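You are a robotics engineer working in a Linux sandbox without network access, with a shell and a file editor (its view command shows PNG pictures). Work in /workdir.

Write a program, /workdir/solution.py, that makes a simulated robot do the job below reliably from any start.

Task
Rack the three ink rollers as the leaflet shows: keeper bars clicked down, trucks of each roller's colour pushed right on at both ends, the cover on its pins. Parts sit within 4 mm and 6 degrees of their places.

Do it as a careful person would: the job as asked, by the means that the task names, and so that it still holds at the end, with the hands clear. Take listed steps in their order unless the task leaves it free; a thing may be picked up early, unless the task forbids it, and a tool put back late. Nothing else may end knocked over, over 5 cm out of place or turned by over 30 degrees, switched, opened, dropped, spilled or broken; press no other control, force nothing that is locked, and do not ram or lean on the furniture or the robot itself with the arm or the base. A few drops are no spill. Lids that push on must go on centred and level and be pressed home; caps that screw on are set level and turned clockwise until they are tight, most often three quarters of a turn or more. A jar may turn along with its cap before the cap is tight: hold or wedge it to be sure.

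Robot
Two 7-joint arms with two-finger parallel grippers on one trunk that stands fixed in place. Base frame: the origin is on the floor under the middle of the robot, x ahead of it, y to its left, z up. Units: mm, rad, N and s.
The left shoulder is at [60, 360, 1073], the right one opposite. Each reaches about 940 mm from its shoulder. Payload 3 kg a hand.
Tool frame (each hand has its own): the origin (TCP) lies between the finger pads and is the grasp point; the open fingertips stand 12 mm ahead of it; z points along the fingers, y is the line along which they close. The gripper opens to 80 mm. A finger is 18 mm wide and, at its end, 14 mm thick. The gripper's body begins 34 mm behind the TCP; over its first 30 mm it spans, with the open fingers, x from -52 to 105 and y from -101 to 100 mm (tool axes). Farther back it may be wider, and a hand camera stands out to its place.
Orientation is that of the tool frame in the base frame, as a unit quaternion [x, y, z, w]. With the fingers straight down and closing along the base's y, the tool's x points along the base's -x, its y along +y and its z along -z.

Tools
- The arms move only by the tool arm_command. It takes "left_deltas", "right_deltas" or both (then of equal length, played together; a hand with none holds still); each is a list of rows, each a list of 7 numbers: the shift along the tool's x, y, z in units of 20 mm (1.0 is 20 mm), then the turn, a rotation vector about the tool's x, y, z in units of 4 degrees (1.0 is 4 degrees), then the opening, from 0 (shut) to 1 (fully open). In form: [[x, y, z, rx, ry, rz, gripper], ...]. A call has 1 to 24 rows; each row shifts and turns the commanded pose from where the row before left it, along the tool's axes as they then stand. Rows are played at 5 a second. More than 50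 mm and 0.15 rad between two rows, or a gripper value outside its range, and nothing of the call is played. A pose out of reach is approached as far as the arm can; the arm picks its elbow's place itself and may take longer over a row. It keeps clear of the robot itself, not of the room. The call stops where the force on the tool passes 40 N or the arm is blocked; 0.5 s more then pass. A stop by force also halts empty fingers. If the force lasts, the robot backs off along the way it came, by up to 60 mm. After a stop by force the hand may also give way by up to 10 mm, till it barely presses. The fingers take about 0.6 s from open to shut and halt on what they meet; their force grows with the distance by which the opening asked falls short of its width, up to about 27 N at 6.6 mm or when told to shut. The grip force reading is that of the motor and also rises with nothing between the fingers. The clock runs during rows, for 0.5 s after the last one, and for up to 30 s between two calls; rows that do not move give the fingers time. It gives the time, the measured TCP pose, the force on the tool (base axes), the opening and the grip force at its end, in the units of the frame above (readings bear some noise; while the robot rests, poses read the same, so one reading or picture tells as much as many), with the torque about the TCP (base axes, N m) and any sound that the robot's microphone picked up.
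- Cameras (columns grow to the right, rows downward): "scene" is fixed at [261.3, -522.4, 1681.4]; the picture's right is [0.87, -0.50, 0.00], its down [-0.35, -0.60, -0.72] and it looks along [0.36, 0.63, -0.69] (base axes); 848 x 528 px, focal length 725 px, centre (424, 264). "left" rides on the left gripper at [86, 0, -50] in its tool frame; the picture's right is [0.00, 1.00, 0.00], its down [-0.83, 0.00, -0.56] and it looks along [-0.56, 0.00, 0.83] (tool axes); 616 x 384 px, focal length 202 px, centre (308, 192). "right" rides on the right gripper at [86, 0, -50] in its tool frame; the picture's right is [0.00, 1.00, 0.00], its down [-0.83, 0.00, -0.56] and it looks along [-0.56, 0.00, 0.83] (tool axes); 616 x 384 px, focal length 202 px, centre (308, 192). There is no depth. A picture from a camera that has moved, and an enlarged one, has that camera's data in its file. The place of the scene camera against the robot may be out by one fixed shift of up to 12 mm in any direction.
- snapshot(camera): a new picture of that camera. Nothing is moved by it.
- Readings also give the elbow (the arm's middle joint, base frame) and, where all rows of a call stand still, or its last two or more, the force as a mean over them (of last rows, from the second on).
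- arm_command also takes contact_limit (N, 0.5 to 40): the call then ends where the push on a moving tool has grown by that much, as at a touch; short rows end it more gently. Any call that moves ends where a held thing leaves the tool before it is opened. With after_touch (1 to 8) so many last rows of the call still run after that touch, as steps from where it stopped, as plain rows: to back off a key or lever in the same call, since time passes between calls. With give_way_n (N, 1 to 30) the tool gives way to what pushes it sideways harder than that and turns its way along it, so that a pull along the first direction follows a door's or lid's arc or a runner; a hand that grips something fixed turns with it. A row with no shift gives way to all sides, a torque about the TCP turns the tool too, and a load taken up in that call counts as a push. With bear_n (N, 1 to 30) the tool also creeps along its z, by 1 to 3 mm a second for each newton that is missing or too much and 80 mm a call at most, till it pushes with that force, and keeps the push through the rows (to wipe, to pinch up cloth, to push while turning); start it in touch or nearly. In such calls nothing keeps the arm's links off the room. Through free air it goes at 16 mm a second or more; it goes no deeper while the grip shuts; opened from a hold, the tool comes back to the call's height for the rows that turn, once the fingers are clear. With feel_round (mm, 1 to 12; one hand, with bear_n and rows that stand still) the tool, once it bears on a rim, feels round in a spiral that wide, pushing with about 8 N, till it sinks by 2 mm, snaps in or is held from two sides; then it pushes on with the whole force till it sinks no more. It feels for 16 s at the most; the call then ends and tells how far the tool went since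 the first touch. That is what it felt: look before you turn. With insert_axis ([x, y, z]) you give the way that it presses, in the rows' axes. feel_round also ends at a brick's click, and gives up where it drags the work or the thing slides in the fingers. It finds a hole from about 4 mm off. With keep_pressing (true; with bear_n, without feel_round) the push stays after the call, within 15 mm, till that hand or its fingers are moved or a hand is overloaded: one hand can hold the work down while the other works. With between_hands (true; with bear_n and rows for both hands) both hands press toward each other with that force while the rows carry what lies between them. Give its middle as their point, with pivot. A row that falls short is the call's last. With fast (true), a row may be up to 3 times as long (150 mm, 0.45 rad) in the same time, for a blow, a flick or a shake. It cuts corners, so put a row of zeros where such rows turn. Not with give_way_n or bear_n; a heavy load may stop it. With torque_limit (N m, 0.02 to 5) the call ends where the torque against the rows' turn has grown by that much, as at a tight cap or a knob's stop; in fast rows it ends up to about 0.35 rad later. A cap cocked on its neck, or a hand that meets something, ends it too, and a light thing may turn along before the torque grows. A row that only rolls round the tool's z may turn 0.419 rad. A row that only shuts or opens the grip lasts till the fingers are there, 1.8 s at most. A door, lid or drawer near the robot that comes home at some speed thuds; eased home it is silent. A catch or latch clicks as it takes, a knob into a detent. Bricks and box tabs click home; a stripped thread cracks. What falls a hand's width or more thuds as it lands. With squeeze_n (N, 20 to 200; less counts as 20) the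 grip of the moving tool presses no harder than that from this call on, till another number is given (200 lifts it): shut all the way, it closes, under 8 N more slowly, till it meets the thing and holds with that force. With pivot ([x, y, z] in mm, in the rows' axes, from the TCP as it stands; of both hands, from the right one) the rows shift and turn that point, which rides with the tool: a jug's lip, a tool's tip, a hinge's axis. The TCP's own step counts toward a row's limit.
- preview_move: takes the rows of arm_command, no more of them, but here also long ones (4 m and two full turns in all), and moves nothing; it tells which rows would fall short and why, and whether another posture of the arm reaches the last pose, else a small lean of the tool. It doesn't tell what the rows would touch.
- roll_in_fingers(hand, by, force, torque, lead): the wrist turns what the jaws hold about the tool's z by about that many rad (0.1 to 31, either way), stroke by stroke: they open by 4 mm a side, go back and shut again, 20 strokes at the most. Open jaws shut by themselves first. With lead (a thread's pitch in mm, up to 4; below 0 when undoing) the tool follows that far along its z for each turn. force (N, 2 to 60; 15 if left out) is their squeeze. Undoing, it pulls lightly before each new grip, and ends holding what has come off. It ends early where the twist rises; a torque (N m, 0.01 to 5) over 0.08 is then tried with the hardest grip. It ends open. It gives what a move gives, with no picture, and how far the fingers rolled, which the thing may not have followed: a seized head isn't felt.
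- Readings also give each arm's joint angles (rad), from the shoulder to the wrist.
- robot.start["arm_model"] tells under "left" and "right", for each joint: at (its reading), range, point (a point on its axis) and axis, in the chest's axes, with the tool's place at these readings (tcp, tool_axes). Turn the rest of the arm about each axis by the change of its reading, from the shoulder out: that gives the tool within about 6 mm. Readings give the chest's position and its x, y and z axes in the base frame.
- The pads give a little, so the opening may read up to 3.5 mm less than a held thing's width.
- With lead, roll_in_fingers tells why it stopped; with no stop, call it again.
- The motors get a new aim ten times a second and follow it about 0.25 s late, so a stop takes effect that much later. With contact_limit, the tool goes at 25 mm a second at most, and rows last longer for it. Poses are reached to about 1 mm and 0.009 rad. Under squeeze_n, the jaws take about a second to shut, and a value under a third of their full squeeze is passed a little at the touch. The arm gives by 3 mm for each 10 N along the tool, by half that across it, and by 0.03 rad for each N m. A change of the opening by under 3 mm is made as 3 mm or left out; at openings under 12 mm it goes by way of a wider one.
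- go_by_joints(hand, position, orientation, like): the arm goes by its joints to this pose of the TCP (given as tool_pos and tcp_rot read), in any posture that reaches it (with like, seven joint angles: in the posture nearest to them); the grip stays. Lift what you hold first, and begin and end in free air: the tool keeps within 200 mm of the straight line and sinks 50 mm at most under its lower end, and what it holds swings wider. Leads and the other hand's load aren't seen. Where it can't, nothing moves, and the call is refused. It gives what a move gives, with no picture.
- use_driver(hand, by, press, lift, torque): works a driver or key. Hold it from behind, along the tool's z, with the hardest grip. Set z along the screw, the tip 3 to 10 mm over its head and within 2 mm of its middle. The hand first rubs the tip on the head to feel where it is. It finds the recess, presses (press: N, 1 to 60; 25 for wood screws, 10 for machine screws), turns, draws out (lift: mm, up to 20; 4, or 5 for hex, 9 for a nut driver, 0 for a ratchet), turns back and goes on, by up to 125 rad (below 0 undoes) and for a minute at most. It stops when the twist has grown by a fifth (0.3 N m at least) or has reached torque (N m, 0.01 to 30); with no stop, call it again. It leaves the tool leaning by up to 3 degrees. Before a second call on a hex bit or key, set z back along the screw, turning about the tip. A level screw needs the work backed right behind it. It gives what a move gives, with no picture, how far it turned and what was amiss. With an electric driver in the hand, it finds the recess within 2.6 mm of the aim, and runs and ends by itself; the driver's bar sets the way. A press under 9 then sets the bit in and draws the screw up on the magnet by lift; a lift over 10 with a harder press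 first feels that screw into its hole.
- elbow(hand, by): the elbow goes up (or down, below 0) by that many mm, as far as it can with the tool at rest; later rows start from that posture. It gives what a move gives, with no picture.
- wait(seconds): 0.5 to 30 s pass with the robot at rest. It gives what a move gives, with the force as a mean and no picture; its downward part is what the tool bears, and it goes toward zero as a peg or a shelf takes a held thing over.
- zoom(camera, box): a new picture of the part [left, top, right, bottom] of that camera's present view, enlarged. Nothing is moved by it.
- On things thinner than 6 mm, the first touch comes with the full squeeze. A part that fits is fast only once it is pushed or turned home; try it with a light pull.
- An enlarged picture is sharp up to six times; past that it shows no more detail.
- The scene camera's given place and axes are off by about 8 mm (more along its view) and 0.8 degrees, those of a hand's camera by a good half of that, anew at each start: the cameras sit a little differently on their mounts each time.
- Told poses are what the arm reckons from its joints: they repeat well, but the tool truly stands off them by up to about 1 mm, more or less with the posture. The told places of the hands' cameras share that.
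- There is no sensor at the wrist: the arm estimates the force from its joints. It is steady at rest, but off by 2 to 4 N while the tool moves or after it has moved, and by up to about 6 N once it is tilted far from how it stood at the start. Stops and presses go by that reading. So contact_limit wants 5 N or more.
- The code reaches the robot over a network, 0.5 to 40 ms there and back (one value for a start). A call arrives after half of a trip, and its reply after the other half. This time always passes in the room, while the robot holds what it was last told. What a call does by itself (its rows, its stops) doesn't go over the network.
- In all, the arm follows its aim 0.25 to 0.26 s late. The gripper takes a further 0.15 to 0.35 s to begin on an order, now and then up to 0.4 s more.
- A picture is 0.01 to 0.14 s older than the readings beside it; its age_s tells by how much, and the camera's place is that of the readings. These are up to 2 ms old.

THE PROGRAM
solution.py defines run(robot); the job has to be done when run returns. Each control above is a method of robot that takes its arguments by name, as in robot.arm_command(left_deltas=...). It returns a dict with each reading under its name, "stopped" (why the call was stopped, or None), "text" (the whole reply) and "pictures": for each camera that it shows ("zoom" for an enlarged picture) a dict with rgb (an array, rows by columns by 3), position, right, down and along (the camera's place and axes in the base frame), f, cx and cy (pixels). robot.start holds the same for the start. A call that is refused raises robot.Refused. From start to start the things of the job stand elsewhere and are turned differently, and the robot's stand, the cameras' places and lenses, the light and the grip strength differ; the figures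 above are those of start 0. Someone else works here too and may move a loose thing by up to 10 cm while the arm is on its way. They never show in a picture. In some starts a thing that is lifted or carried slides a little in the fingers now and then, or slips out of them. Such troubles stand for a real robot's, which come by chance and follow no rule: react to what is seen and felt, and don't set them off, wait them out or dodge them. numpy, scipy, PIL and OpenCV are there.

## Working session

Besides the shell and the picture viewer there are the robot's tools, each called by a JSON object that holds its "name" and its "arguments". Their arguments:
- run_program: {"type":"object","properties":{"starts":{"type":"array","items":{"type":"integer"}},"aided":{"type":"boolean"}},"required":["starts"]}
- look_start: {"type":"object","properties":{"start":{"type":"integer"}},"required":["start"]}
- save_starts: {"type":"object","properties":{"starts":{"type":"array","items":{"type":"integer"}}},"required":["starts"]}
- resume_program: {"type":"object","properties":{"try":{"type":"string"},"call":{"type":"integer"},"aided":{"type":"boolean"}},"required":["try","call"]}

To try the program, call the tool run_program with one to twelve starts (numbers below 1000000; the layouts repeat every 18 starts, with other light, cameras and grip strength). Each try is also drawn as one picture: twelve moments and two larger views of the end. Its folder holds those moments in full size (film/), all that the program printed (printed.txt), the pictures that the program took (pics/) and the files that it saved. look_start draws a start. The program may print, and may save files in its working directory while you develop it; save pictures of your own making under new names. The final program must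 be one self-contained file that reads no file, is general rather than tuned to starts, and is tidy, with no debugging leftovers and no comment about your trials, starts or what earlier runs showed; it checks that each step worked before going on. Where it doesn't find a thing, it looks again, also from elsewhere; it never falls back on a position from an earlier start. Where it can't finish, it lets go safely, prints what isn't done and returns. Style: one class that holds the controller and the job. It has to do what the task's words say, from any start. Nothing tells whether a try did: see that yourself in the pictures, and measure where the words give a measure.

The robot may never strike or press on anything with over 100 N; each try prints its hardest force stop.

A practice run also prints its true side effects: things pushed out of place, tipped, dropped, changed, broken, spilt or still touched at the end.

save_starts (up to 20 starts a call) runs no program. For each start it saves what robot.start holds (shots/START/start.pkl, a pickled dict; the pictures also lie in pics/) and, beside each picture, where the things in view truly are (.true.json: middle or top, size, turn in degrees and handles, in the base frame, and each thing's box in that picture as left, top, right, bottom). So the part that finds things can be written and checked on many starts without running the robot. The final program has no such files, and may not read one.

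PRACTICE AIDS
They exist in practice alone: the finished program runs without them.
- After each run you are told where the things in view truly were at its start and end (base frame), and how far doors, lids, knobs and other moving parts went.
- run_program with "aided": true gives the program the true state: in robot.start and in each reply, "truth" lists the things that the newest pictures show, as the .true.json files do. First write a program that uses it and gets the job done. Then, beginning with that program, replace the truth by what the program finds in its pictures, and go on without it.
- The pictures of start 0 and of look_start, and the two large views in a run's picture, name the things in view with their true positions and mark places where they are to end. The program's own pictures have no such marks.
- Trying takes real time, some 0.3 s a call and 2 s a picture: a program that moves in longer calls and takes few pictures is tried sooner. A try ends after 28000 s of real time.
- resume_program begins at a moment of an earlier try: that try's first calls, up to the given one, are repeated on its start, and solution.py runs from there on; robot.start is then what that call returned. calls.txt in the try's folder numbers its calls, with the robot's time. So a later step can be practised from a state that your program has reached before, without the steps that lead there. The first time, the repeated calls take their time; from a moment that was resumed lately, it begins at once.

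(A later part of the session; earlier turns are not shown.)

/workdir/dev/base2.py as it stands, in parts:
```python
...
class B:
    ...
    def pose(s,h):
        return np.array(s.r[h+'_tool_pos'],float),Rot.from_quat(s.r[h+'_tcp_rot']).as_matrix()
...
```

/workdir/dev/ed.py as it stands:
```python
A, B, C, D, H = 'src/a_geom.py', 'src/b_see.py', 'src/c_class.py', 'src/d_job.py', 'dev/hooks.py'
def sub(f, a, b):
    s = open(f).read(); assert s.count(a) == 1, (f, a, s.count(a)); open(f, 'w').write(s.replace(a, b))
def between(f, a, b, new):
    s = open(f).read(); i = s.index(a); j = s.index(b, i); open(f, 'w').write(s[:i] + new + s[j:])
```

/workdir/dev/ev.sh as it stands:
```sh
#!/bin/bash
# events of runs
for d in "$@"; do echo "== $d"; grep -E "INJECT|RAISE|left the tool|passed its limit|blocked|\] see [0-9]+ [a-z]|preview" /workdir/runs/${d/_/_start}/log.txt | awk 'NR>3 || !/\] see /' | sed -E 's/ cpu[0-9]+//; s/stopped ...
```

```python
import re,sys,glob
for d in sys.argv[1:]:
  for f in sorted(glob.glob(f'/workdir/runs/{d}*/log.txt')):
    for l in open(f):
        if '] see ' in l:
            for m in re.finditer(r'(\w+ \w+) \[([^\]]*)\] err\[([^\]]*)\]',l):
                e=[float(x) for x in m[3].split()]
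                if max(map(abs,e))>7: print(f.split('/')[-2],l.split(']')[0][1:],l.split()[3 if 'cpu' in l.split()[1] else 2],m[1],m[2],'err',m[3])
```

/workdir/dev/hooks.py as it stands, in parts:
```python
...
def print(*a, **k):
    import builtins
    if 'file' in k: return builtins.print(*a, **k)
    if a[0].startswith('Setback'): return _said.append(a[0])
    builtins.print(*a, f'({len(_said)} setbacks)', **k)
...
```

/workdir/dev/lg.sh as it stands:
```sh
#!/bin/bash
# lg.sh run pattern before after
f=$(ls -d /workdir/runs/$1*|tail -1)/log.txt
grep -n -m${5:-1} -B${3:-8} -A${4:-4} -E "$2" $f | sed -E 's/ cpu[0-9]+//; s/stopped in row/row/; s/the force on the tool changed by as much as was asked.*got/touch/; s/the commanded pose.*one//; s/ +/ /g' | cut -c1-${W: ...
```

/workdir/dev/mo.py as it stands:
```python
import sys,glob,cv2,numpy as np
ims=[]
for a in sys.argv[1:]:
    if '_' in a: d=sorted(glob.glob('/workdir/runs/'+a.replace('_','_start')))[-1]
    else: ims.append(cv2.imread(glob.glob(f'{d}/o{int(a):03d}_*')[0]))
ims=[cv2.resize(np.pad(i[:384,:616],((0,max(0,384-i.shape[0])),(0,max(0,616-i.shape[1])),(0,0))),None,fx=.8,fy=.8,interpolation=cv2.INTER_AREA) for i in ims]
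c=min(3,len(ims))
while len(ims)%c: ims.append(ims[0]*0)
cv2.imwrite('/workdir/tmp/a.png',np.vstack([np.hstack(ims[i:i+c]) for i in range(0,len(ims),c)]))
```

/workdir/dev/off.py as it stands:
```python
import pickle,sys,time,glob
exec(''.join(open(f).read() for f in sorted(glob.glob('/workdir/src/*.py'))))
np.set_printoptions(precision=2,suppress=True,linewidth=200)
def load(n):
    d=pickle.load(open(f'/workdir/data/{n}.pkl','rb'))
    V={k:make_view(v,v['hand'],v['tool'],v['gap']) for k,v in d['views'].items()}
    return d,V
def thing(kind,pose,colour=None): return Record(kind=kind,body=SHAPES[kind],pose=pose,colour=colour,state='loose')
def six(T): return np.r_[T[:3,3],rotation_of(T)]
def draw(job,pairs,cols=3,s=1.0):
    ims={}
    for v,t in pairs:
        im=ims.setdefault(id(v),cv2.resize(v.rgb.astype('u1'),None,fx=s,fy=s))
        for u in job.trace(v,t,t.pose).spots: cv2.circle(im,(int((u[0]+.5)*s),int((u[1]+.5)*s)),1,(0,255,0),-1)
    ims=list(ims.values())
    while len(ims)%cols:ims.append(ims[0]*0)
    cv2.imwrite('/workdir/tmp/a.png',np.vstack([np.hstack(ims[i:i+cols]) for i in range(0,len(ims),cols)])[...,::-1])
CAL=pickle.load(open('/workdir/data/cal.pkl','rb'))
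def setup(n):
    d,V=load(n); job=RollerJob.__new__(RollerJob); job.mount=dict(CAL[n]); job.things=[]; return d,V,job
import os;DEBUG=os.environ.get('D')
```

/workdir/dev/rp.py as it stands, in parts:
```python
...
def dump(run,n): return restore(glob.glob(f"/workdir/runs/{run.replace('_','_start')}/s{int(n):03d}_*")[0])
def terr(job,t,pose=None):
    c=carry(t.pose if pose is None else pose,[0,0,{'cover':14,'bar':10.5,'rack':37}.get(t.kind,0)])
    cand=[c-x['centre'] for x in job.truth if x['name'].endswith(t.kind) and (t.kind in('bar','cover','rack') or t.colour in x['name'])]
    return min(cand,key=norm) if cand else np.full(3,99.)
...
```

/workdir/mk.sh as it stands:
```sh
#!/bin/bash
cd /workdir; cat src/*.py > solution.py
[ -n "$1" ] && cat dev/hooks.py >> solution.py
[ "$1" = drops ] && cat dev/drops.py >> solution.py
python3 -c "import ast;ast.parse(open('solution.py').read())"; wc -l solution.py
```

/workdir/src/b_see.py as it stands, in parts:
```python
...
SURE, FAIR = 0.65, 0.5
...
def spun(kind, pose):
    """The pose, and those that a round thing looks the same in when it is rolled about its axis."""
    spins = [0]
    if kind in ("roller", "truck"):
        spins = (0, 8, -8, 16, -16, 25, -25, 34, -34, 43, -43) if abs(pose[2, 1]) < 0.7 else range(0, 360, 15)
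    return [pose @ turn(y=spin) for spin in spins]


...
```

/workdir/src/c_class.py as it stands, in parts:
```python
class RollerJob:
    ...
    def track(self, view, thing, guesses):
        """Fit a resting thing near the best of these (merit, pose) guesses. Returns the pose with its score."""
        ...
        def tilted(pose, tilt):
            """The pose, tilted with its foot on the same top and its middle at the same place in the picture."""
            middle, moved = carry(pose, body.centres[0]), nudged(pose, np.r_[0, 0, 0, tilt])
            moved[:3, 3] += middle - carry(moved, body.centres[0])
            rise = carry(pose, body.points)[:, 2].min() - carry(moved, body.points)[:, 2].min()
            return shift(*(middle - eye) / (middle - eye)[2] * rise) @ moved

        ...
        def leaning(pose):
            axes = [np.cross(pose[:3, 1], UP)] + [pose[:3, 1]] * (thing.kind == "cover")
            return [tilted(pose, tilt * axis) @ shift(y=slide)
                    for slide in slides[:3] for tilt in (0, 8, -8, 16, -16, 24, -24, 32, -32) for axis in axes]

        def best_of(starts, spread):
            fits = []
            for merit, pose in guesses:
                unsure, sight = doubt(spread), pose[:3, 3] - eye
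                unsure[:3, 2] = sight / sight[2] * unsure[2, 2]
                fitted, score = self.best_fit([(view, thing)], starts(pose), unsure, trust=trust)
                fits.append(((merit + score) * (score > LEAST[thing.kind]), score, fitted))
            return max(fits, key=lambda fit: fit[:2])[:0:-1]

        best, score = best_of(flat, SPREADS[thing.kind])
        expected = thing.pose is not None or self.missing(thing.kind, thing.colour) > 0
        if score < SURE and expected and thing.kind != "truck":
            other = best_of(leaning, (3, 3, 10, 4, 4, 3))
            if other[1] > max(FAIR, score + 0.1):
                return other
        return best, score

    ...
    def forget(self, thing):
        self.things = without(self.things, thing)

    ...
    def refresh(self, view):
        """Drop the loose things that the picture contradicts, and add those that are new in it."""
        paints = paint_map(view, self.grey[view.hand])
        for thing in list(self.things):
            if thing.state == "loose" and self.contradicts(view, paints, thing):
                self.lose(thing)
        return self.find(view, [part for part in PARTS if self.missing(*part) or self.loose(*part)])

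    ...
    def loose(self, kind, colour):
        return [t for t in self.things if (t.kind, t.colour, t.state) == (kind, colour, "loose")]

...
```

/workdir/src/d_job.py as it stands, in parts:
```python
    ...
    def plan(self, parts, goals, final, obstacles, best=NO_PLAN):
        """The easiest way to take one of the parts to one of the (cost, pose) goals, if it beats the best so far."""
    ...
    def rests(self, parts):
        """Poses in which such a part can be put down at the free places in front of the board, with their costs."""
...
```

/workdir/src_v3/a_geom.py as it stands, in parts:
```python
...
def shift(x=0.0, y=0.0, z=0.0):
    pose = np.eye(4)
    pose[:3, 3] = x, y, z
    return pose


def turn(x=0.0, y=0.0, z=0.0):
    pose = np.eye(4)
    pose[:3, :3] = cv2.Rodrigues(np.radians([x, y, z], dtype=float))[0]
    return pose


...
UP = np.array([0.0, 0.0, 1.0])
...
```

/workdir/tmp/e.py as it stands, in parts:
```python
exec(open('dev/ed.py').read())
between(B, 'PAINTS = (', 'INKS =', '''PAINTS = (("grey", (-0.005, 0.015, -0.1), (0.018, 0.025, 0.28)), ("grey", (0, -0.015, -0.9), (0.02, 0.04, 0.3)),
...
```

View /workdir/tmp/a.png

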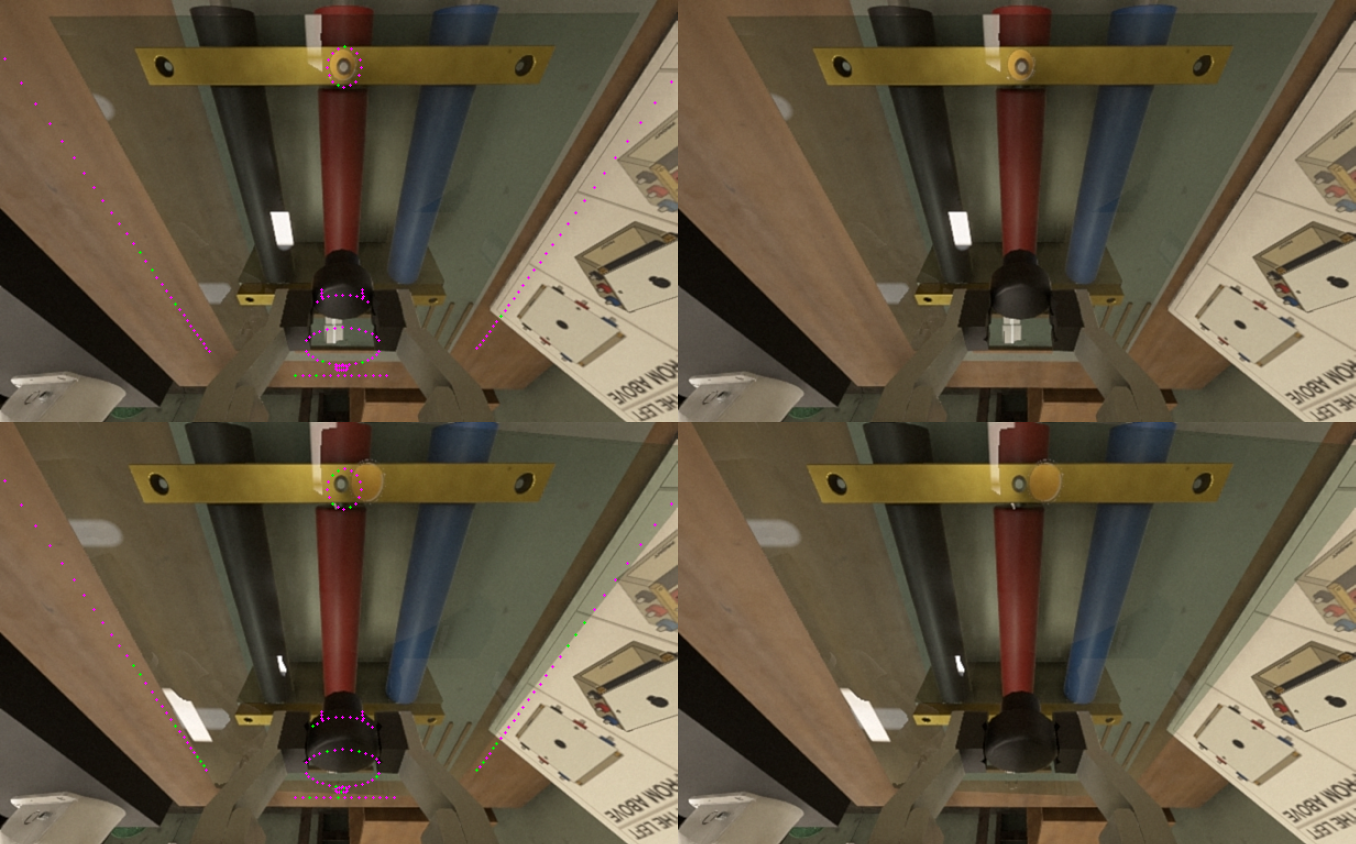

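{"name": "run_program", "arguments": {"starts": [207,208,209,210,211,212,213,214,215], "aided": true}}

```text
start 207: the program ran to its end; ended at 613 s after 429 calls; force stops 0; side effects: none; picture: runs/037_start207/film.png
truly, at the start (base frame, mm): black ink roller middle [647.0, 434.0, 773.0], turned 0.0 degrees; black roller truck middle [733.0, 10.0, 766.0], turned -16.0 degrees; black roller truck middle [774.0, -115.0, 766.0], turned -90.0 degrees; red ink roller middle [647.0, 374.0, 773.0], turned 0.0 degrees; red roller truck middle [721.0, -115.0, 766.0], turned -90.0 degrees; red roller truck middle [774.0, -165.0, 766.0], turned -90.0 degrees; blue ink roller middle [647.0, 494.0, 773.0], turned 0.0 degrees; blue roller truck middle [721.0, -165.0, 766.0], turned -90.0 degrees; blue roller truck middle [773.0, -31.0, 766.0], turned -27.0 degrees; dust cover middle [592.0, -120.0, 774.0], turned -90.0 degrees; keeper bar middle [732.0, 160.0, 762.0], turned 0.0 degrees; keeper bar middle [777.0, 160.0, 762.0], turned 0.0 degrees; roller rack middle [602.0, 160.0, 789.0], turned -90.0 degrees; roller board middle [647.0, 160.0, 757.0], turned -90.0 degrees
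truly, at the end (base frame, mm): black ink roller middle [546.0, 162.0, 808.0], turned -90.0 degrees; black roller truck middle [546.0, 258.0, 807.0], turned -90.0 degrees; black roller truck middle [546.0, 63.0, 807.0], turned -90.0 degrees; red ink roller middle [602.0, 159.0, 808.0], turned -90.0 degrees; red roller truck middle [601.0, 258.0, 807.0], turned -90.0 degrees; red roller truck middle [602.0, 63.0, 807.0], turned -90.0 degrees; blue ink roller middle [658.0, 162.0, 808.0], turned -90.0 degrees; blue roller truck middle [659.0, 63.0, 807.0], turned -90.0 degrees; blue roller truck middle [658.0, 258.0, 807.0], turned -90.0 degrees; dust cover middle [602.0, 159.0, 844.0], turned -90.0 degrees; keeper bar middle [602.0, 244.0, 829.0], turned 90.0 degrees; keeper bar middle [602.0, 77.0, 829.0], turned -90.0 degrees; roller rack middle [602.0, 160.0, 789.0], turned -90.0 degrees
The rollers are racked and covered. (0 setbacks)
time 613 cpu 40 (0 setbacks)

start 208: the program ran to its end; ended at 722 s after 483 calls; force stops 0; side effects: none; picture: runs/037_start208/film.png
truly, at the start (base frame, mm): black ink roller middle [647.0, 434.0, 773.0], turned 0.0 degrees; black roller truck middle [747.0, 35.0, 766.0], turned 24.0 degrees; black roller truck middle [776.0, -115.0, 766.0], turned -90.0 degrees; red ink roller middle [647.0, 374.0, 773.0], turned 0.0 degrees; red roller truck middle [723.0, -115.0, 766.0], turned -90.0 degrees; red roller truck middle [774.0, -153.0, 766.0], turned -91.0 degrees; blue ink roller middle [647.0, 494.0, 773.0], turned 0.0 degrees; blue roller truck middle [723.0, -165.0, 766.0], turned -90.0 degrees; blue roller truck middle [776.0, -65.0, 766.0], turned -90.0 degrees; dust cover middle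 [592.0, -120.0, 774.0], turned -90.0 degrees; keeper bar middle [732.0, 160.0, 762.0], turned 0.0 degrees; keeper bar middle [777.0, 160.0, 762.0], turned 0.0 degrees; roller rack middle [602.0, 160.0, 789.0], turned -90.0 degrees; roller board middle [647.0, 160.0, 757.0], turned -90.0 degrees; roller leaflet middle [924.0, 133.0, 873.0], turned -90.0 degrees
truly, at the end (base frame, mm): black ink roller middle [547.0, 161.0, 808.0], turned -90.0 degrees; black roller truck middle [547.0, 258.0, 807.0], turned 90.0 degrees; black roller truck middle [547.0, 63.0, 807.0], turned -90.0 degrees; red ink roller middle [602.0, 162.0, 808.0], turned -90.0 degrees; red roller truck middle [602.0, 258.0, 807.0], turned -90.0 degrees; red roller truck middle [602.0, 63.0, 807.0], turned -90.0 degrees; blue ink roller middle [658.0, 162.0, 808.0], turned -90.0 degrees; blue roller truck middle [658.0, 258.0, 807.0], turned 90.0 degrees; blue roller truck middle [659.0, 63.0, 807.0], turned 90.0 degrees; dust cover middle [602.0, 159.0, 844.0], turned -90.0 degrees; keeper bar middle [602.0, 244.0, 829.0], turned 90.0 degrees; keeper bar middle [603.0, 77.0, 829.0], turned -90.0 degrees; roller rack middle [603.0, 160.0, 789.0], turned -90.0 degrees
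The rollers are racked and covered. (1 setbacks)
time 722 cpu 38 (1 setbacks)

start 209: the program ran to its end; ended at 722 s after 486 calls; force stops 0; side effects: none; picture: runs/037_start209/film.png
truly, at the start (base frame, mm): black ink roller middle [647.0, 434.0, 773.0], turned 0.0 degrees; black roller truck middle [729.0, 11.0, 766.0], turned 149.0 degrees; black roller truck middle [774.0, -115.0, 766.0], turned -90.0 degrees; red ink roller middle [647.0, 374.0, 773.0], turned 0.0 degrees; red roller truck middle [722.0, -101.0, 766.0], turned 23.0 degrees; red roller truck middle [776.0, -165.0, 766.0], turned -90.0 degrees; blue ink roller middle [647.0, 494.0, 773.0], turned 0.0 degrees; blue roller truck middle [721.0, -165.0, 766.0], turned -90.0 degrees; blue roller truck middle [769.0, 6.0, 766.0], turned 10.0 degrees; dust cover middle [592.0, -120.0, 774.0], turned -90.0 degrees; keeper bar middle [730.0, 229.0, 759.0], turned 71.0 degrees; keeper bar middle [777.0, 160.0, 762.0], turned 0.0 degrees; roller rack middle [602.0, 160.0, 789.0], turned -90.0 degrees; roller board middle [647.0, 160.0, 757.0], turned -90.0 degrees; roller leaflet middle [922.0, 146.0, 873.0], turned -88.0 degrees
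truly, at the end (base frame, mm): black ink roller middle [546.0, 161.0, 808.0], turned -90.0 degrees; black roller truck middle [546.0, 258.0, 807.0], turned -90.0 degrees; black roller truck middle [546.0, 62.0, 807.0], turned -90.0 degrees; red ink roller middle [602.0, 161.0, 808.0], turned -90.0 degrees; red roller truck middle [603.0, 258.0, 807.0], turned -90.0 degrees; red roller truck middle [602.0, 62.0, 807.0], turned -90.0 degrees; blue ink roller middle [658.0, 161.0, 808.0], turned -90.0 degrees; blue roller truck middle [658.0, 62.0, 807.0], turned -90.0 degrees; blue roller truck middle [658.0, 257.0, 807.0], turned -90.0 degrees; dust cover middle [602.0, 160.0, 844.0], turned -90.0 degrees; keeper bar middle [602.0, 76.0, 829.0], turned -90.0 degrees; keeper bar middle [602.0, 243.0, 829.0], turned -90.0 degrees; roller rack middle [602.0, 160.0, 789.0], turned -90.0 degrees
The rollers are racked and covered. (1 setbacks)
time 722 cpu 46 (1 setbacks)

start 210: the program ran to its end; ended at 650 s after 447 calls; force stops 1, the hardest at 40 N; side effects: none; picture: runs/037_start210/film.png
truly, at the start (base frame, mm): black ink roller middle [647.0, 434.0, 773.0], turned 0.0 degrees; black roller truck middle [721.0, -65.0, 766.0], turned -90.0 degrees; black roller truck middle [774.0, -115.0, 766.0], turned -90.0 degrees; red ink roller middle [647.0, 374.0, 773.0], turned 0.0 degrees; red roller truck middle [721.0, -115.0, 766.0], turned -90.0 degrees; red roller truck middle [774.0, -165.0, 766.0], turned -90.0 degrees; blue ink roller middle [647.0, 494.0, 773.0], turned 0.0 degrees; blue roller truck middle [721.0, -165.0, 766.0], turned -90.0 degrees; blue roller truck middle [759.0, -10.0, 766.0], turned 60.0 degrees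; dust cover middle [592.0, -120.0, 774.0], turned -90.0 degrees; keeper bar middle [732.0, 160.0, 762.0], turned 0.0 degrees; keeper bar middle [777.0, 160.0, 762.0], turned 0.0 degrees; roller rack middle [602.0, 160.0, 789.0], turned -90.0 degrees; roller board middle [647.0, 160.0, 757.0], turned -90.0 degrees; roller leaflet middle [924.0, 174.0, 873.0], turned -89.0 degrees
truly, at the end (base frame, mm): black ink roller middle [547.0, 161.0, 808.0], turned -90.0 degrees; black roller truck middle [547.0, 258.0, 807.0], turned -90.0 degrees; black roller truck middle [546.0, 62.0, 807.0], turned -90.0 degrees; red ink roller middle [603.0, 162.0, 808.0], turned -90.0 degrees; red roller truck middle [602.0, 258.0, 807.0], turned -90.0 degrees; red roller truck middle [603.0, 63.0, 807.0], turned -90.0 degrees; blue ink roller middle [659.0, 162.0, 808.0], turned -90.0 degrees; blue roller truck middle [659.0, 62.0, 807.0], turned -90.0 degrees; blue roller truck middle [659.0, 258.0, 807.0], turned -90.0 degrees; dust cover middle [602.0, 161.0, 844.0], turned -90.0 degrees; keeper bar middle [603.0, 244.0, 829.0], turned 90.0 degrees; keeper bar middle [603.0, 77.0, 829.0], turned -90.0 degrees; roller rack middle [603.0, 160.0, 789.0], turned -90.0 degrees
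The rollers are racked and covered. (1 setbacks)
time 650 cpu 35 (1 setbacks)

start 211: the program ran to its end; ended at 1555 s after 917 calls; force stops 1, the hardest at 40 N; side effects: none; picture: runs/037_start211/film.png
truly, at the start (base frame, mm): black ink roller middle [647.0, 434.0, 773.0], turned 0.0 degrees; black roller truck middle [747.0, -32.0, 766.0], turned 91.0 degrees; black roller truck middle [775.0, -73.0, 767.0], turned -31.0 degrees; red ink roller middle [647.0, 374.0, 773.0], turned 0.0 degrees; red roller truck middle [723.0, -115.0, 766.0], turned -90.0 degrees; red roller truck middle [776.0, -165.0, 766.0], turned -90.0 degrees; blue ink roller middle [647.0, 494.0, 773.0], turned 0.0 degrees; blue roller truck middle [723.0, -165.0, 766.0], turned -90.0 degrees; blue roller truck middle [792.0, -13.0, 766.0], turned -170.0 degrees; dust cover middle [592.0, -120.0, 774.0], turned -90.0 degrees; keeper bar middle [732.0, 160.0, 762.0], turned 0.0 degrees; keeper bar middle [763.0, 195.0, 759.0], turned 171.0 degrees; roller rack middle [602.0, 160.0, 789.0], turned -90.0 degrees; roller board middle [647.0, 160.0, 757.0], turned -90.0 degrees; roller leaflet middle [927.0, 160.0, 873.0], turned -90.0 degrees
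truly, at the end (base frame, mm): black ink roller middle [547.0, 161.0, 808.0], turned -90.0 degrees; black roller truck middle [546.0, 258.0, 807.0], turned 90.0 degrees; black roller truck middle [547.0, 62.0, 807.0], turned 90.0 degrees; red ink roller middle [602.0, 162.0, 808.0], turned -90.0 degrees; red roller truck middle [603.0, 63.0, 807.0], turned -90.0 degrees; red roller truck middle [602.0, 258.0, 807.0], turned 90.0 degrees; blue ink roller middle [659.0, 162.0, 808.0], turned -90.0 degrees; blue roller truck middle [659.0, 63.0, 807.0], turned -90.0 degrees; blue roller truck middle [659.0, 258.0, 807.0], turned 90.0 degrees; dust cover middle [602.0, 159.0, 844.0], turned -90.0 degrees; keeper bar middle [603.0, 77.0, 829.0], turned 90.0 degrees; keeper bar middle [602.0, 244.0, 829.0], turned -90.0 degrees; roller rack middle [603.0, 160.0, 789.0], turned -90.0 degrees
The rollers are racked and covered. (9 setbacks)
time 1555 cpu 103 (9 setbacks)

start 212: the program ran to its end; ended at 819 s after 531 calls; force stops 0; side effects: none; picture: runs/037_start212/film.png
truly, at the start (base frame, mm): black ink roller middle [647.0, 434.0, 773.0], turned 0.0 degrees; black roller truck middle [724.0, -34.0, 766.0], turned 124.0 degrees; black roller truck middle [774.0, -115.0, 766.0], turned -90.0 degrees; red ink roller middle [647.0, 374.0, 773.0], turned 0.0 degrees; red roller truck middle [721.0, -115.0, 766.0], turned -90.0 degrees; red roller truck middle [774.0, -165.0, 766.0], turned -90.0 degrees; blue ink roller middle [647.0, 494.0, 773.0], turned 0.0 degrees; blue roller truck middle [721.0, -165.0, 766.0], turned -90.0 degrees; blue roller truck middle [751.0, 41.0, 766.0], turned -171.0 degrees; dust cover middle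 [592.0, -120.0, 774.0], turned -90.0 degrees; keeper bar middle [732.0, 160.0, 762.0], turned 0.0 degrees; keeper bar middle [777.0, 160.0, 762.0], turned 0.0 degrees; roller rack middle [602.0, 160.0, 789.0], turned -90.0 degrees; roller board middle [647.0, 160.0, 757.0], turned -90.0 degrees
truly, at the end (base frame, mm): black ink roller middle [546.0, 160.0, 808.0], turned -90.0 degrees; black roller truck middle [546.0, 257.0, 807.0], turned 90.0 degrees; black roller truck middle [546.0, 62.0, 807.0], turned -90.0 degrees; red ink roller middle [602.0, 161.0, 808.0], turned -90.0 degrees; red roller truck middle [602.0, 257.0, 807.0], turned -90.0 degrees; red roller truck middle [602.0, 62.0, 807.0], turned -90.0 degrees; blue ink roller middle [658.0, 160.0, 808.0], turned -90.0 degrees; blue roller truck middle [658.0, 62.0, 807.0], turned -90.0 degrees; blue roller truck middle [658.0, 257.0, 807.0], turned 90.0 degrees; dust cover middle [602.0, 160.0, 844.0], turned -90.0 degrees; keeper bar middle [602.0, 243.0, 829.0], turned 90.0 degrees; keeper bar middle [602.0, 76.0, 829.0], turned -90.0 degrees; roller rack middle [602.0, 160.0, 789.0], turned -90.0 degrees
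The rollers are racked and covered. (2 setbacks)
time 819 cpu 41 (2 setbacks)

start 213: the program ran to its end; ended at 629 s after 449 calls; force stops 0; side effects: none; picture: runs/037_start213/film.png
truly, at the start (base frame, mm): black ink roller middle [647.0, 434.0, 773.0], turned 0.0 degrees; black roller truck middle [732.0, 8.0, 766.0], turned 104.0 degrees; black roller truck middle [774.0, -115.0, 766.0], turned -90.0 degrees; red ink roller middle [647.0, 374.0, 773.0], turned 0.0 degrees; red roller truck middle [721.0, -115.0, 766.0], turned -90.0 degrees; red roller truck middle [774.0, -165.0, 766.0], turned -90.0 degrees; blue ink roller middle [647.0, 494.0, 773.0], turned 0.0 degrees; blue roller truck middle [721.0, -165.0, 766.0], turned -90.0 degrees; blue roller truck middle [777.0, 14.0, 766.0], turned 16.0 degrees; dust cover middle [592.0, -120.0, 774.0], turned -90.0 degrees; keeper bar middle [732.0, 160.0, 762.0], turned 0.0 degrees; keeper bar middle [777.0, 160.0, 762.0], turned 0.0 degrees; roller rack middle [602.0, 160.0, 789.0], turned -90.0 degrees; roller board middle [647.0, 160.0, 757.0], turned -90.0 degrees
truly, at the end (base frame, mm): black ink roller middle [547.0, 159.0, 808.0], turned -90.0 degrees; black roller truck middle [547.0, 257.0, 807.0], turned 90.0 degrees; black roller truck middle [547.0, 62.0, 807.0], turned -90.0 degrees; red ink roller middle [602.0, 161.0, 808.0], turned -90.0 degrees; red roller truck middle [602.0, 257.0, 807.0], turned -90.0 degrees; red roller truck middle [602.0, 62.0, 807.0], turned -90.0 degrees; blue ink roller middle [659.0, 161.0, 808.0], turned -90.0 degrees; blue roller truck middle [659.0, 62.0, 807.0], turned -90.0 degrees; blue roller truck middle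 [658.0, 257.0, 807.0], turned -90.0 degrees; dust cover middle [603.0, 159.0, 844.0], turned -90.0 degrees; keeper bar middle [602.0, 243.0, 829.0], turned 90.0 degrees; keeper bar middle [603.0, 76.0, 829.0], turned -90.0 degrees; roller rack middle [602.0, 160.0, 789.0], turned -90.0 degrees
The rollers are racked and covered. (0 setbacks)
time 629 cpu 32 (0 setbacks)

start 214: the program ran to its end; ended at 720 s after 496 calls; force stops 0; side effects: none; picture: runs/037_start214/film.png
truly, at the start (base frame, mm): black ink roller middle [697.0, 484.0, 773.0], turned 0.0 degrees; black roller truck middle [744.0, 56.0, 766.0], turned 67.0 degrees; black roller truck middle [824.0, -65.0, 766.0], turned -90.0 degrees; red ink roller middle [697.0, 424.0, 773.0], turned 0.0 degrees; red roller truck middle [771.0, -65.0, 766.0], turned -90.0 degrees; red roller truck middle [824.0, -115.0, 766.0], turned -90.0 degrees; blue ink roller middle [697.0, 544.0, 773.0], turned 0.0 degrees; blue roller truck middle [771.0, -115.0, 766.0], turned -90.0 degrees; blue roller truck middle [797.0, 21.0, 766.0], turned -179.0 degrees; dust cover middle [642.0, -70.0, 774.0], turned -90.0 degrees; keeper bar middle [785.0, 223.0, 759.0], turned 4.0 degrees; keeper bar middle [827.0, 210.0, 762.0], turned 0.0 degrees; roller rack middle [652.0, 210.0, 789.0], turned -90.0 degrees; roller board middle [697.0, 210.0, 757.0], turned -90.0 degrees; roller leaflet middle [974.0, 182.0, 873.0], turned -90.0 degrees
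truly, at the end (base frame, mm): black ink roller middle [597.0, 210.0, 808.0], turned -90.0 degrees; black roller truck middle [597.0, 307.0, 807.0], turned -90.0 degrees; black roller truck middle [597.0, 112.0, 807.0], turned -90.0 degrees; red ink roller middle [653.0, 210.0, 808.0], turned -90.0 degrees; red roller truck middle [653.0, 307.0, 807.0], turned -90.0 degrees; red roller truck middle [654.0, 112.0, 807.0], turned -90.0 degrees; blue ink roller middle [709.0, 209.0, 808.0], turned -90.0 degrees; blue roller truck middle [709.0, 113.0, 807.0], turned -90.0 degrees; blue roller truck middle [709.0, 308.0, 807.0], turned 90.0 degrees; dust cover middle [654.0, 210.0, 844.0], turned -90.0 degrees; keeper bar middle [653.0, 293.0, 829.0], turned -90.0 degrees; keeper bar middle [653.0, 126.0, 829.0], turned -90.0 degrees; roller rack middle [653.0, 210.0, 789.0], turned -90.0 degrees
The rollers are racked and covered. (0 setbacks)
time 720 cpu 40 (0 setbacks)

start 215: the program ran to its end; ended at 825 s after 525 calls; force stops 0; side effects: none; picture: runs/037_start215/film.png
truly, at the start (base frame, mm): black ink roller middle [647.0, 434.0, 773.0], turned 0.0 degrees; black roller truck middle [731.0, -28.0, 766.0], turned 120.0 degrees; black roller truck middle [776.0, -115.0, 766.0], turned -90.0 degrees; red ink roller middle [647.0, 374.0, 773.0], turned 0.0 degrees; red roller truck middle [723.0, -115.0, 766.0], turned -90.0 degrees; red roller truck middle [776.0, -165.0, 766.0], turned -90.0 degrees; blue ink roller middle [647.0, 494.0, 773.0], turned 0.0 degrees; blue roller truck middle [723.0, -165.0, 766.0], turned -90.0 degrees; blue roller truck middle [751.0, 28.0, 766.0], turned 147.0 degrees; dust cover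 middle [592.0, -120.0, 774.0], turned -90.0 degrees; keeper bar middle [719.0, 181.0, 759.0], turned 74.0 degrees; keeper bar middle [771.0, 227.0, 759.0], turned 79.0 degrees; roller rack middle [602.0, 160.0, 789.0], turned -90.0 degrees; roller board middle [647.0, 160.0, 757.0], turned -90.0 degrees; roller leaflet middle [920.0, 164.0, 873.0], turned -90.0 degrees
truly, at the end (base frame, mm): black ink roller middle [546.0, 161.0, 808.0], turned -90.0 degrees; black roller truck middle [547.0, 257.0, 807.0], turned -90.0 degrees; black roller truck middle [546.0, 62.0, 807.0], turned -90.0 degrees; red ink roller middle [603.0, 161.0, 808.0], turned -90.0 degrees; red roller truck middle [603.0, 257.0, 807.0], turned -90.0 degrees; red roller truck middle [603.0, 62.0, 807.0], turned -90.0 degrees; blue ink roller middle [659.0, 161.0, 808.0], turned -90.0 degrees; blue roller truck middle [659.0, 62.0, 807.0], turned -90.0 degrees; blue roller truck middle [659.0, 257.0, 807.0], turned -90.0 degrees; dust cover middle [602.0, 160.0, 844.0], turned -90.0 degrees; keeper bar middle [603.0, 76.0, 829.0], turned -90.0 degrees; keeper bar middle [603.0, 243.0, 829.0], turned 90.0 degrees; roller rack middle [603.0, 160.0, 789.0], turned -90.0 degrees
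The rollers are racked and covered. (0 setbacks)
time 825 cpu 43 (0 setbacks)
```

```bash
cd /workdir && cp -r src src_v4; W=150 dev/ev.sh 037_{207..215}; python3 dev/ghost.py 037 | sed -E 's/ +/ /g'; for r in 036_start198 036_start200 036_start202 037_start210 037_start211; do W=150 dev/lg.sh $r "passed its limit" 1 2; done
```

```text
== 037_207
[298s] see 29 blue truck [121 -324 13] err[0 0 0];
== 037_208
[110s] ! row 5 (left hand): the held thing left the tool; the commanded pose is now the measured one None
[116s] see 9 red roller [45 215 20] err[0 -0 -0];
== 037_209
[301s] ! row 7 (left hand): the held thing left the tool; the commanded pose is now the measured one None
[307s] see 23 brass bar [-167 242 -11] err[-0. -0 0];
== 037_210
[179s] ! row 1 (left hand): the force on the tool passed its limit at 40 N
[602s] ! row 4 (left hand): the held thing left the tool; the commanded pose is now the measured one None
[612s] see 61 black cover [-10 -261 7] err[-1 1. -0];
== 037_211
[104s] ! row 10 (left hand): the force on the tool passed its limit at 40 N
[254s] ! row 5 (left hand): the held thing left the tool; the commanded pose is now the measured one None
[263s] see 19 brass bar [130 -0 -0] err[0. 0 -0];
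[411s] ! row 5 (left hand): the held thing left the tool; the commanded pose is now the measured one None
[620s] ! row 1 (left hand): the held thing left the tool; the commanded pose is now the measured one None
[625s] see 68 red truck [0. 144 13] err[-0 0 -0];
[817s] see 88 red truck [210 -68. 1] err[-1 -0 0];
[817s] R choose there is no clear way to take the truck
[947s] see 114 red truck [210 -66 1] err[-1 0 0];
[952s] R advance the truck isn't where it was
[1090s] see 141 red truck [211 -66 1] err[-1 0 0];
[1097s] R advance the truck isn't where it was
[1106s] see 143 red truck [214 -67 -5] err[2 -0 -5];
[1115s] R advance the truck isn't where it was
[1214s] see 164 red truck [211 -66 1] err[-1 0 0];
[1234s] R choose there is no clear way to take the truck
[1238s] see 165 red truck [214 -94 -6. ] err[-0. -0. -0];
[1300s] ! row 13 (left hand): the held thing left the tool; the commanded pose is now the measured one None
[1306s] see 168 red truck [-190 -129 -6] err[0 0 -0];
[1373s] see 171 red truck [-218 -129 1] err[0 0 -0];
== 037_212
[155s] ! row 4 (left hand): the held thing left the tool; the commanded pose is now the measured one None
[160s] see 13 blue roller [47 325 23] err[1. 0 -4];
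[485s] ! row 11 (right hand): the held thing left the tool; the commanded pose is now the measured one None
[497s] see 43 black truck [17 -125 6] err[0 -0 -0];
[604s] see 47 black truck [-214 -133 1] err[0 0 0];
== 037_213
== 037_214
== 037_215
68-[346s] plan black truck left final cost 10.7 g3 [770.4 -9.3 770.7] yaw -91 tilt 12 [596.2 313.3 812.6] yaw -90 tilt 8
69:[353s] ! row 1 (left hand): the force on the tool passed its limit at 40 N (the readings are from after the stop); 
70-[356s] pinched 27.0
71-[363s] joints left [-0.9 0.5 0.8 2.3 -0.4 0.6 -1.3]
89-[425s] plan black truck right final cost 14.4 g3 [823.8 -70.9 770.9] yaw 91 tilt 12 [595.7 106.4 813.9] yaw 90 tilt 8
90:[436s] ! row 1 (right hand): the force on the tool passed its limit at 40 N (the readings are from after the stop); 
91-[439s] pinched 26.9
92-[444s] held 42 0.84 [ 0.9 -0.1 -1.8 0. 0.7 0. ] err[ 0.2 0.4 -0.2]
20-[117s] plan brass bar left stage cost 44.5 g8 [370.8 260. 753.3] yaw -0 tilt 10 [384.5 530.2 766.8] yaw 0 tilt 45
21:[128s] ! row 1 (left hand): the force on the tool passed its limit at 40 N (the readings are from after the stop); 
22-[130s] pinched 4.7
23-[136s] unwound [-0.3 -0. 0.3 2.5 0. 0.6 -0. ]
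36-[171s] plan brass bar left final cost 0.3 g0 [731.9 159.1 775.6] yaw -180 tilt 0 [602. 242.8 841.6] yaw -90 tilt 0
37:[179s] ! row 1 (left hand): the force on the tool passed its limit at 40 N (the readings are from after the stop); 
38-[181s] pinched 4.9
39-[187s] held 17 0.75 [-0.3 0.1 0.8 0.1 -1. -0.1] err[-0. -0.9 -0.7]
18-[98s] plan brass bar left stage cost 44.1 g8 [370.5 479.9 753.5] yaw -0 tilt 10 [385.6 480.8 766.3] yaw -0 tilt 45
19:[104s] ! row 10 (left hand): the force on the tool passed its limit at 40 N (the readings are from after the stop); 
20-[109s] pinched 4.9
21-[118s] ! row 10 (left hand): touch None
```

```bash
cd /workdir && awk -F'[][s]' '($2>=405 && $2<=430)||($2>=605 && $2<=660)||($2>=810 && $2<=850)||($2>=940 && $2<=975)||($2>=1085 && $2<=1135)||($2>=1210 && $2<=1245)' runs/037_start211/log.txt | grep -v joints | sed -E 's/ cpu[0-9]+//; s/stopped in row/row/; s/the force on the tool changed by as much as was asked.*got/touch/; s/the commanded pose.*one//; s/ +/ /g' | cut -c1-150; python3 dev/mo.py 037_211 88 89 90 91 114 115 142 143 144
```

```text
[410s] pinched 26.8
[411s] ! row 5 (left hand): the held thing left the tool; 
[413s] lose red truck [722.9 -27.2 819.8]
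[413s] RAISE travel the truck slipped out of the fingers
[422s] see 34
[426s] see 35
[610s] pinched 26.8
[617s] held 66 0.86 [1.1 0. 0. 0. 0.9 0.1] err[-0.5 -0.1 -0.3]
[617s] rack 67 0.65 moved 0.6 err[-0.9 -0. 0.3]
[620s] ! row 1 (left hand): the held thing left the tool; 
[620s] lose red truck [602.3 290.4 807.3]
[620s] RAISE advance the truck slipped out of the fingers
[625s] see 68 red truck [ 0. 144.8 13.5] err[-0.7 0.8 -0.7];
[629s] see 69
[635s] see 70
[635s] plan red truck left final cost 9.4 g3 [602.2 311. 770.7] yaw -89 tilt 6 [602.3 263.9 813. ] yaw -90 tilt 8
[642s] see 71
[642s] plan red truck left final cost 6.8 g3 [602.2 310.7 771.4] yaw -90 tilt 8 [602.3 263.9 813. ] yaw -90 tilt 8
[652s] pinched 26.9
[655s] held 72 0.88 [ 0.3 0. 0.3 0. -0.1 0.3] err[ 0.2 0.5 -0.4]
[655s] rack 73 0.60 moved 0.3 err[-0.6 0.1 0.4]
[810s] see 87
[817s] see 88 red truck [210.8 -68. 1.1] err[-1.7 -0.9 0.4];
[817s] lose red truck [813.3 92.1 753.4]
[817s] RAISE choose there is no clear way to take the truck
[824s] see 89
[828s] see 90
[833s] see 91
[836s] see 92
[839s] see 93
[845s] see 94
[944s] see 113
[947s] see 114 red truck [210.6 -66.8 1.3] err[-1.9 0.3 0.6];
[947s] plan red truck left stage cost 113.0 g5 [806.3 97.1 759.3] yaw -22 tilt 18 [398.4 30.8 759.1] yaw -180 tilt 16
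[952s] see 115
[952s] lose red truck [813.1 93.3 753.6]
[952s] RAISE advance the truck isn't where it was
[956s] see 116
[960s] see 117
[966s] see 118
[969s] see 119
[972s] see 120
[1087s] see 140
[1090s] see 141 red truck [211.2 -66.9 1.3] err[-1.2 0.2 0.6];
[1090s] plan red truck left stage cost 132.2 g8 [806.2 98.1 758.8] yaw -200 tilt 29 [399.5 30.7 758.8] yaw -0 tilt 24
[1097s] see 142
[1097s] lose red truck [813.8 93.2 753.6]
[1097s] RAISE advance the truck isn't where it was
[1106s] see 143 red truck [214.9 -67.3 -5.3] err[ 2.4 -0.2 -5.9];
[1106s] plan red truck left stage cost 132.2 g17 [814.9 92.8 757.5] yaw -180 tilt 25 [393.2 30.8 756.8] yaw -0 tilt 25
[1115s] see 144
[1115s] lose red truck [817.4 92.8 747.1]
[1115s] RAISE advance the truck isn't where it was
[1124s] see 145
[1128s] see 146
[1134s] see 147
[1212s] see 163
[1214s] see 164 red truck [211.1 -66.4 1.2] err[-1.3 0.7 0.5];
[1214s] SHOVE left behind [216.5 -27.6 5.5] tilt 15 [ 0. -38. 0.]
[1234s] lose red truck [813.7 93.7 753.5]
[1234s] RAISE choose there is no clear way to take the truck
[1238s] see 165 red truck [214.4 -94.1 -6. ] err[-0. -0. -0.7];
[1238s] plan red truck left stage cost 169.5 g17 [814.3 66. 756.8] yaw -180 tilt 26 [393.2 30.8 756.8] yaw -0 tilt 25
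```

View /workdir/tmp/a.png

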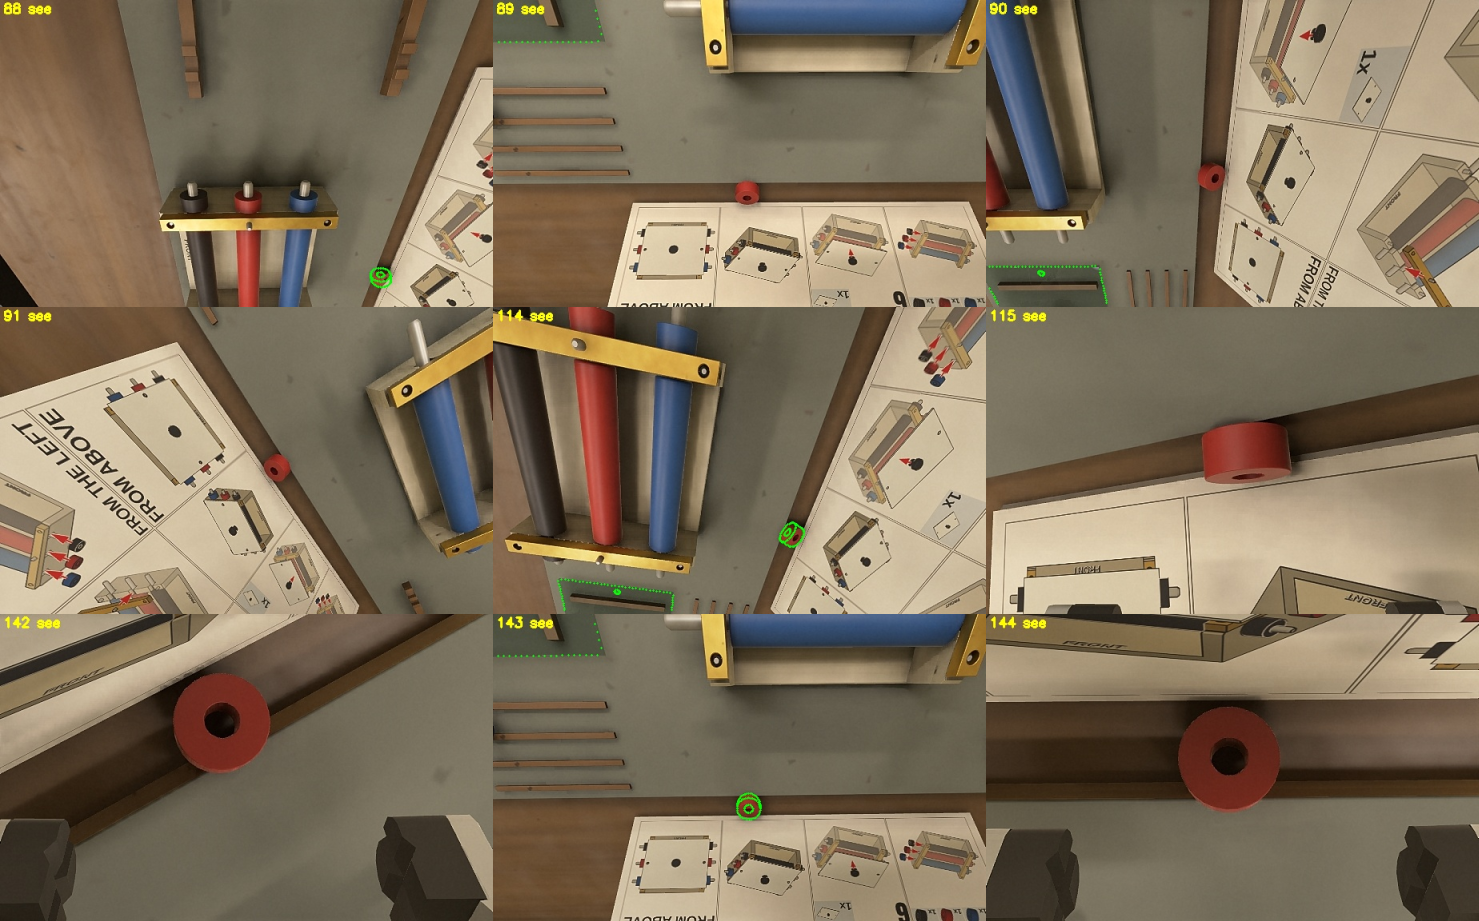

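```bash
cd /workdir && export OMP_NUM_THREADS=1 && python3 - <<'E'
exec(open('dev/ed.py').read())
sub(C,'''            axes = [np.cross(pose[:3, 1], UP)] + [pose[:3, 1]] * (thing.kind == "cover")
            return [tilted(pose, tilt * axis) @ shift(y=slide)
                    for slide in slides[:3] for tilt in (0, 8, -8, 16, -16, 24, -24, 32, -32) for axis in axes]
''','''            axes = [np.cross(pose[:3, 1], UP)] + [pose[:3, 1]] * (thing.kind == "cover")
            if abs(pose[2, 1]) > 0.9:
                axes = [turn(z=yaw)[:3, 0] for yaw in (0, 90, 45, 135)]
            tilts = (18, -18, 36, -36) if thing.kind == "truck" else (0, 8, -8, 16, -16, 24, -24, 32, -32)
            return [tilted(pose, tilt * axis) @ shift(y=slide) for slide, tilt, axis in product(slides[:3], tilts, axes)]
''')
sub(C,'''        if score < SURE and expected and thing.kind != "truck":
            other = best_of(leaning, (3, 3, 10, 4, 4, 3))
            if other[1] > max(FAIR, score + 0.1):
                return other
''','''        if score < SURE and expected:
            small = thing.kind == "truck"
            other = best_of(leaning, (2, 2, 5, 8, 8, 10) if small else (3, 3, 10, 4, 4, 3))
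            if other[1] > max(SURE if small else FAIR, score + 0.1):
                return other
''')
sub(B,'''        spins = (0, 8, -8, 16, -16, 25, -25, 34, -34, 43, -43) if abs(pose[2, 1]) < 0.7 else range(0, 360, 15)''',
'''        spins = (0, 8, -8, 16, -16, 25, -25, 34, -34, 43, -43) if pose[2, 2] > 0.7 else range(0, 360, 15)''')
E
./mk.sh; cat > dev/t22.py <<'E'
exec(open('/workdir/dev/rp.py').read())
import sys,time
ims=[]
for n in sys.argv[2:]:
    job,v=dump(sys.argv[1],n); job.robot.start={}
    for t in job.loose('truck','red'): job.forget(t)
    t0=time.time()
    for t in job.refresh(v):
        print(n,t.colour,t.kind,terr(job,t).round(1),t.pose[:3,1].round(2),round(job.track(v,t,[(0,t.pose)])[1],2),round(time.time()-t0,1),end=' ')
        p=job.plan([t],job.rests([t]),False,job.things); print('plan',round(p.cost))
E
python3 dev/t22.py 037_211 88 89 90 91 114 115 141 142 143 144 164
```

```text
1750 solution.py
88 red truck [-0.6 -1.7 -0.8] [ 0.52 -0.01  0.86] 0.69 1.3 plan 38
89 red truck [-0.2 -0.2 -1.2] [-0.52  0.01 -0.85] 0.9 1.2 plan 38
90 red truck [-0.6 -0.7 -1.1] [0.5  0.01 0.87] 0.87 1.0 plan 37
91 red truck [-0.1  0.3 -2.1] [ 0.5  -0.01  0.87] 0.89 1.0 plan 39
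114 red truck [-1.8  0.6  1.3] [-0.54  0.01 -0.84] 0.81 1.0 plan 37
115 red truck [-0.2 -0.  -1.1] [ 0.5  -0.    0.87] 1.0 1.1 plan 38
141 red truck [-1.   0.3  0.9] [-0.54  0.01 -0.84] 0.85 1.0 plan 37
143 red truck [-1.3  0.2  1.1] [-0.54  0.   -0.84] 0.82 1.1 plan 38
144 red truck [ 1.2  0.5 -0.5] [ 0.3  -0.04  0.95] 0.86 0.8 plan 47
164 red truck [-1.1  0.5  0.7] [-0.54  0.01 -0.84] 0.8 1.0 plan 37
```

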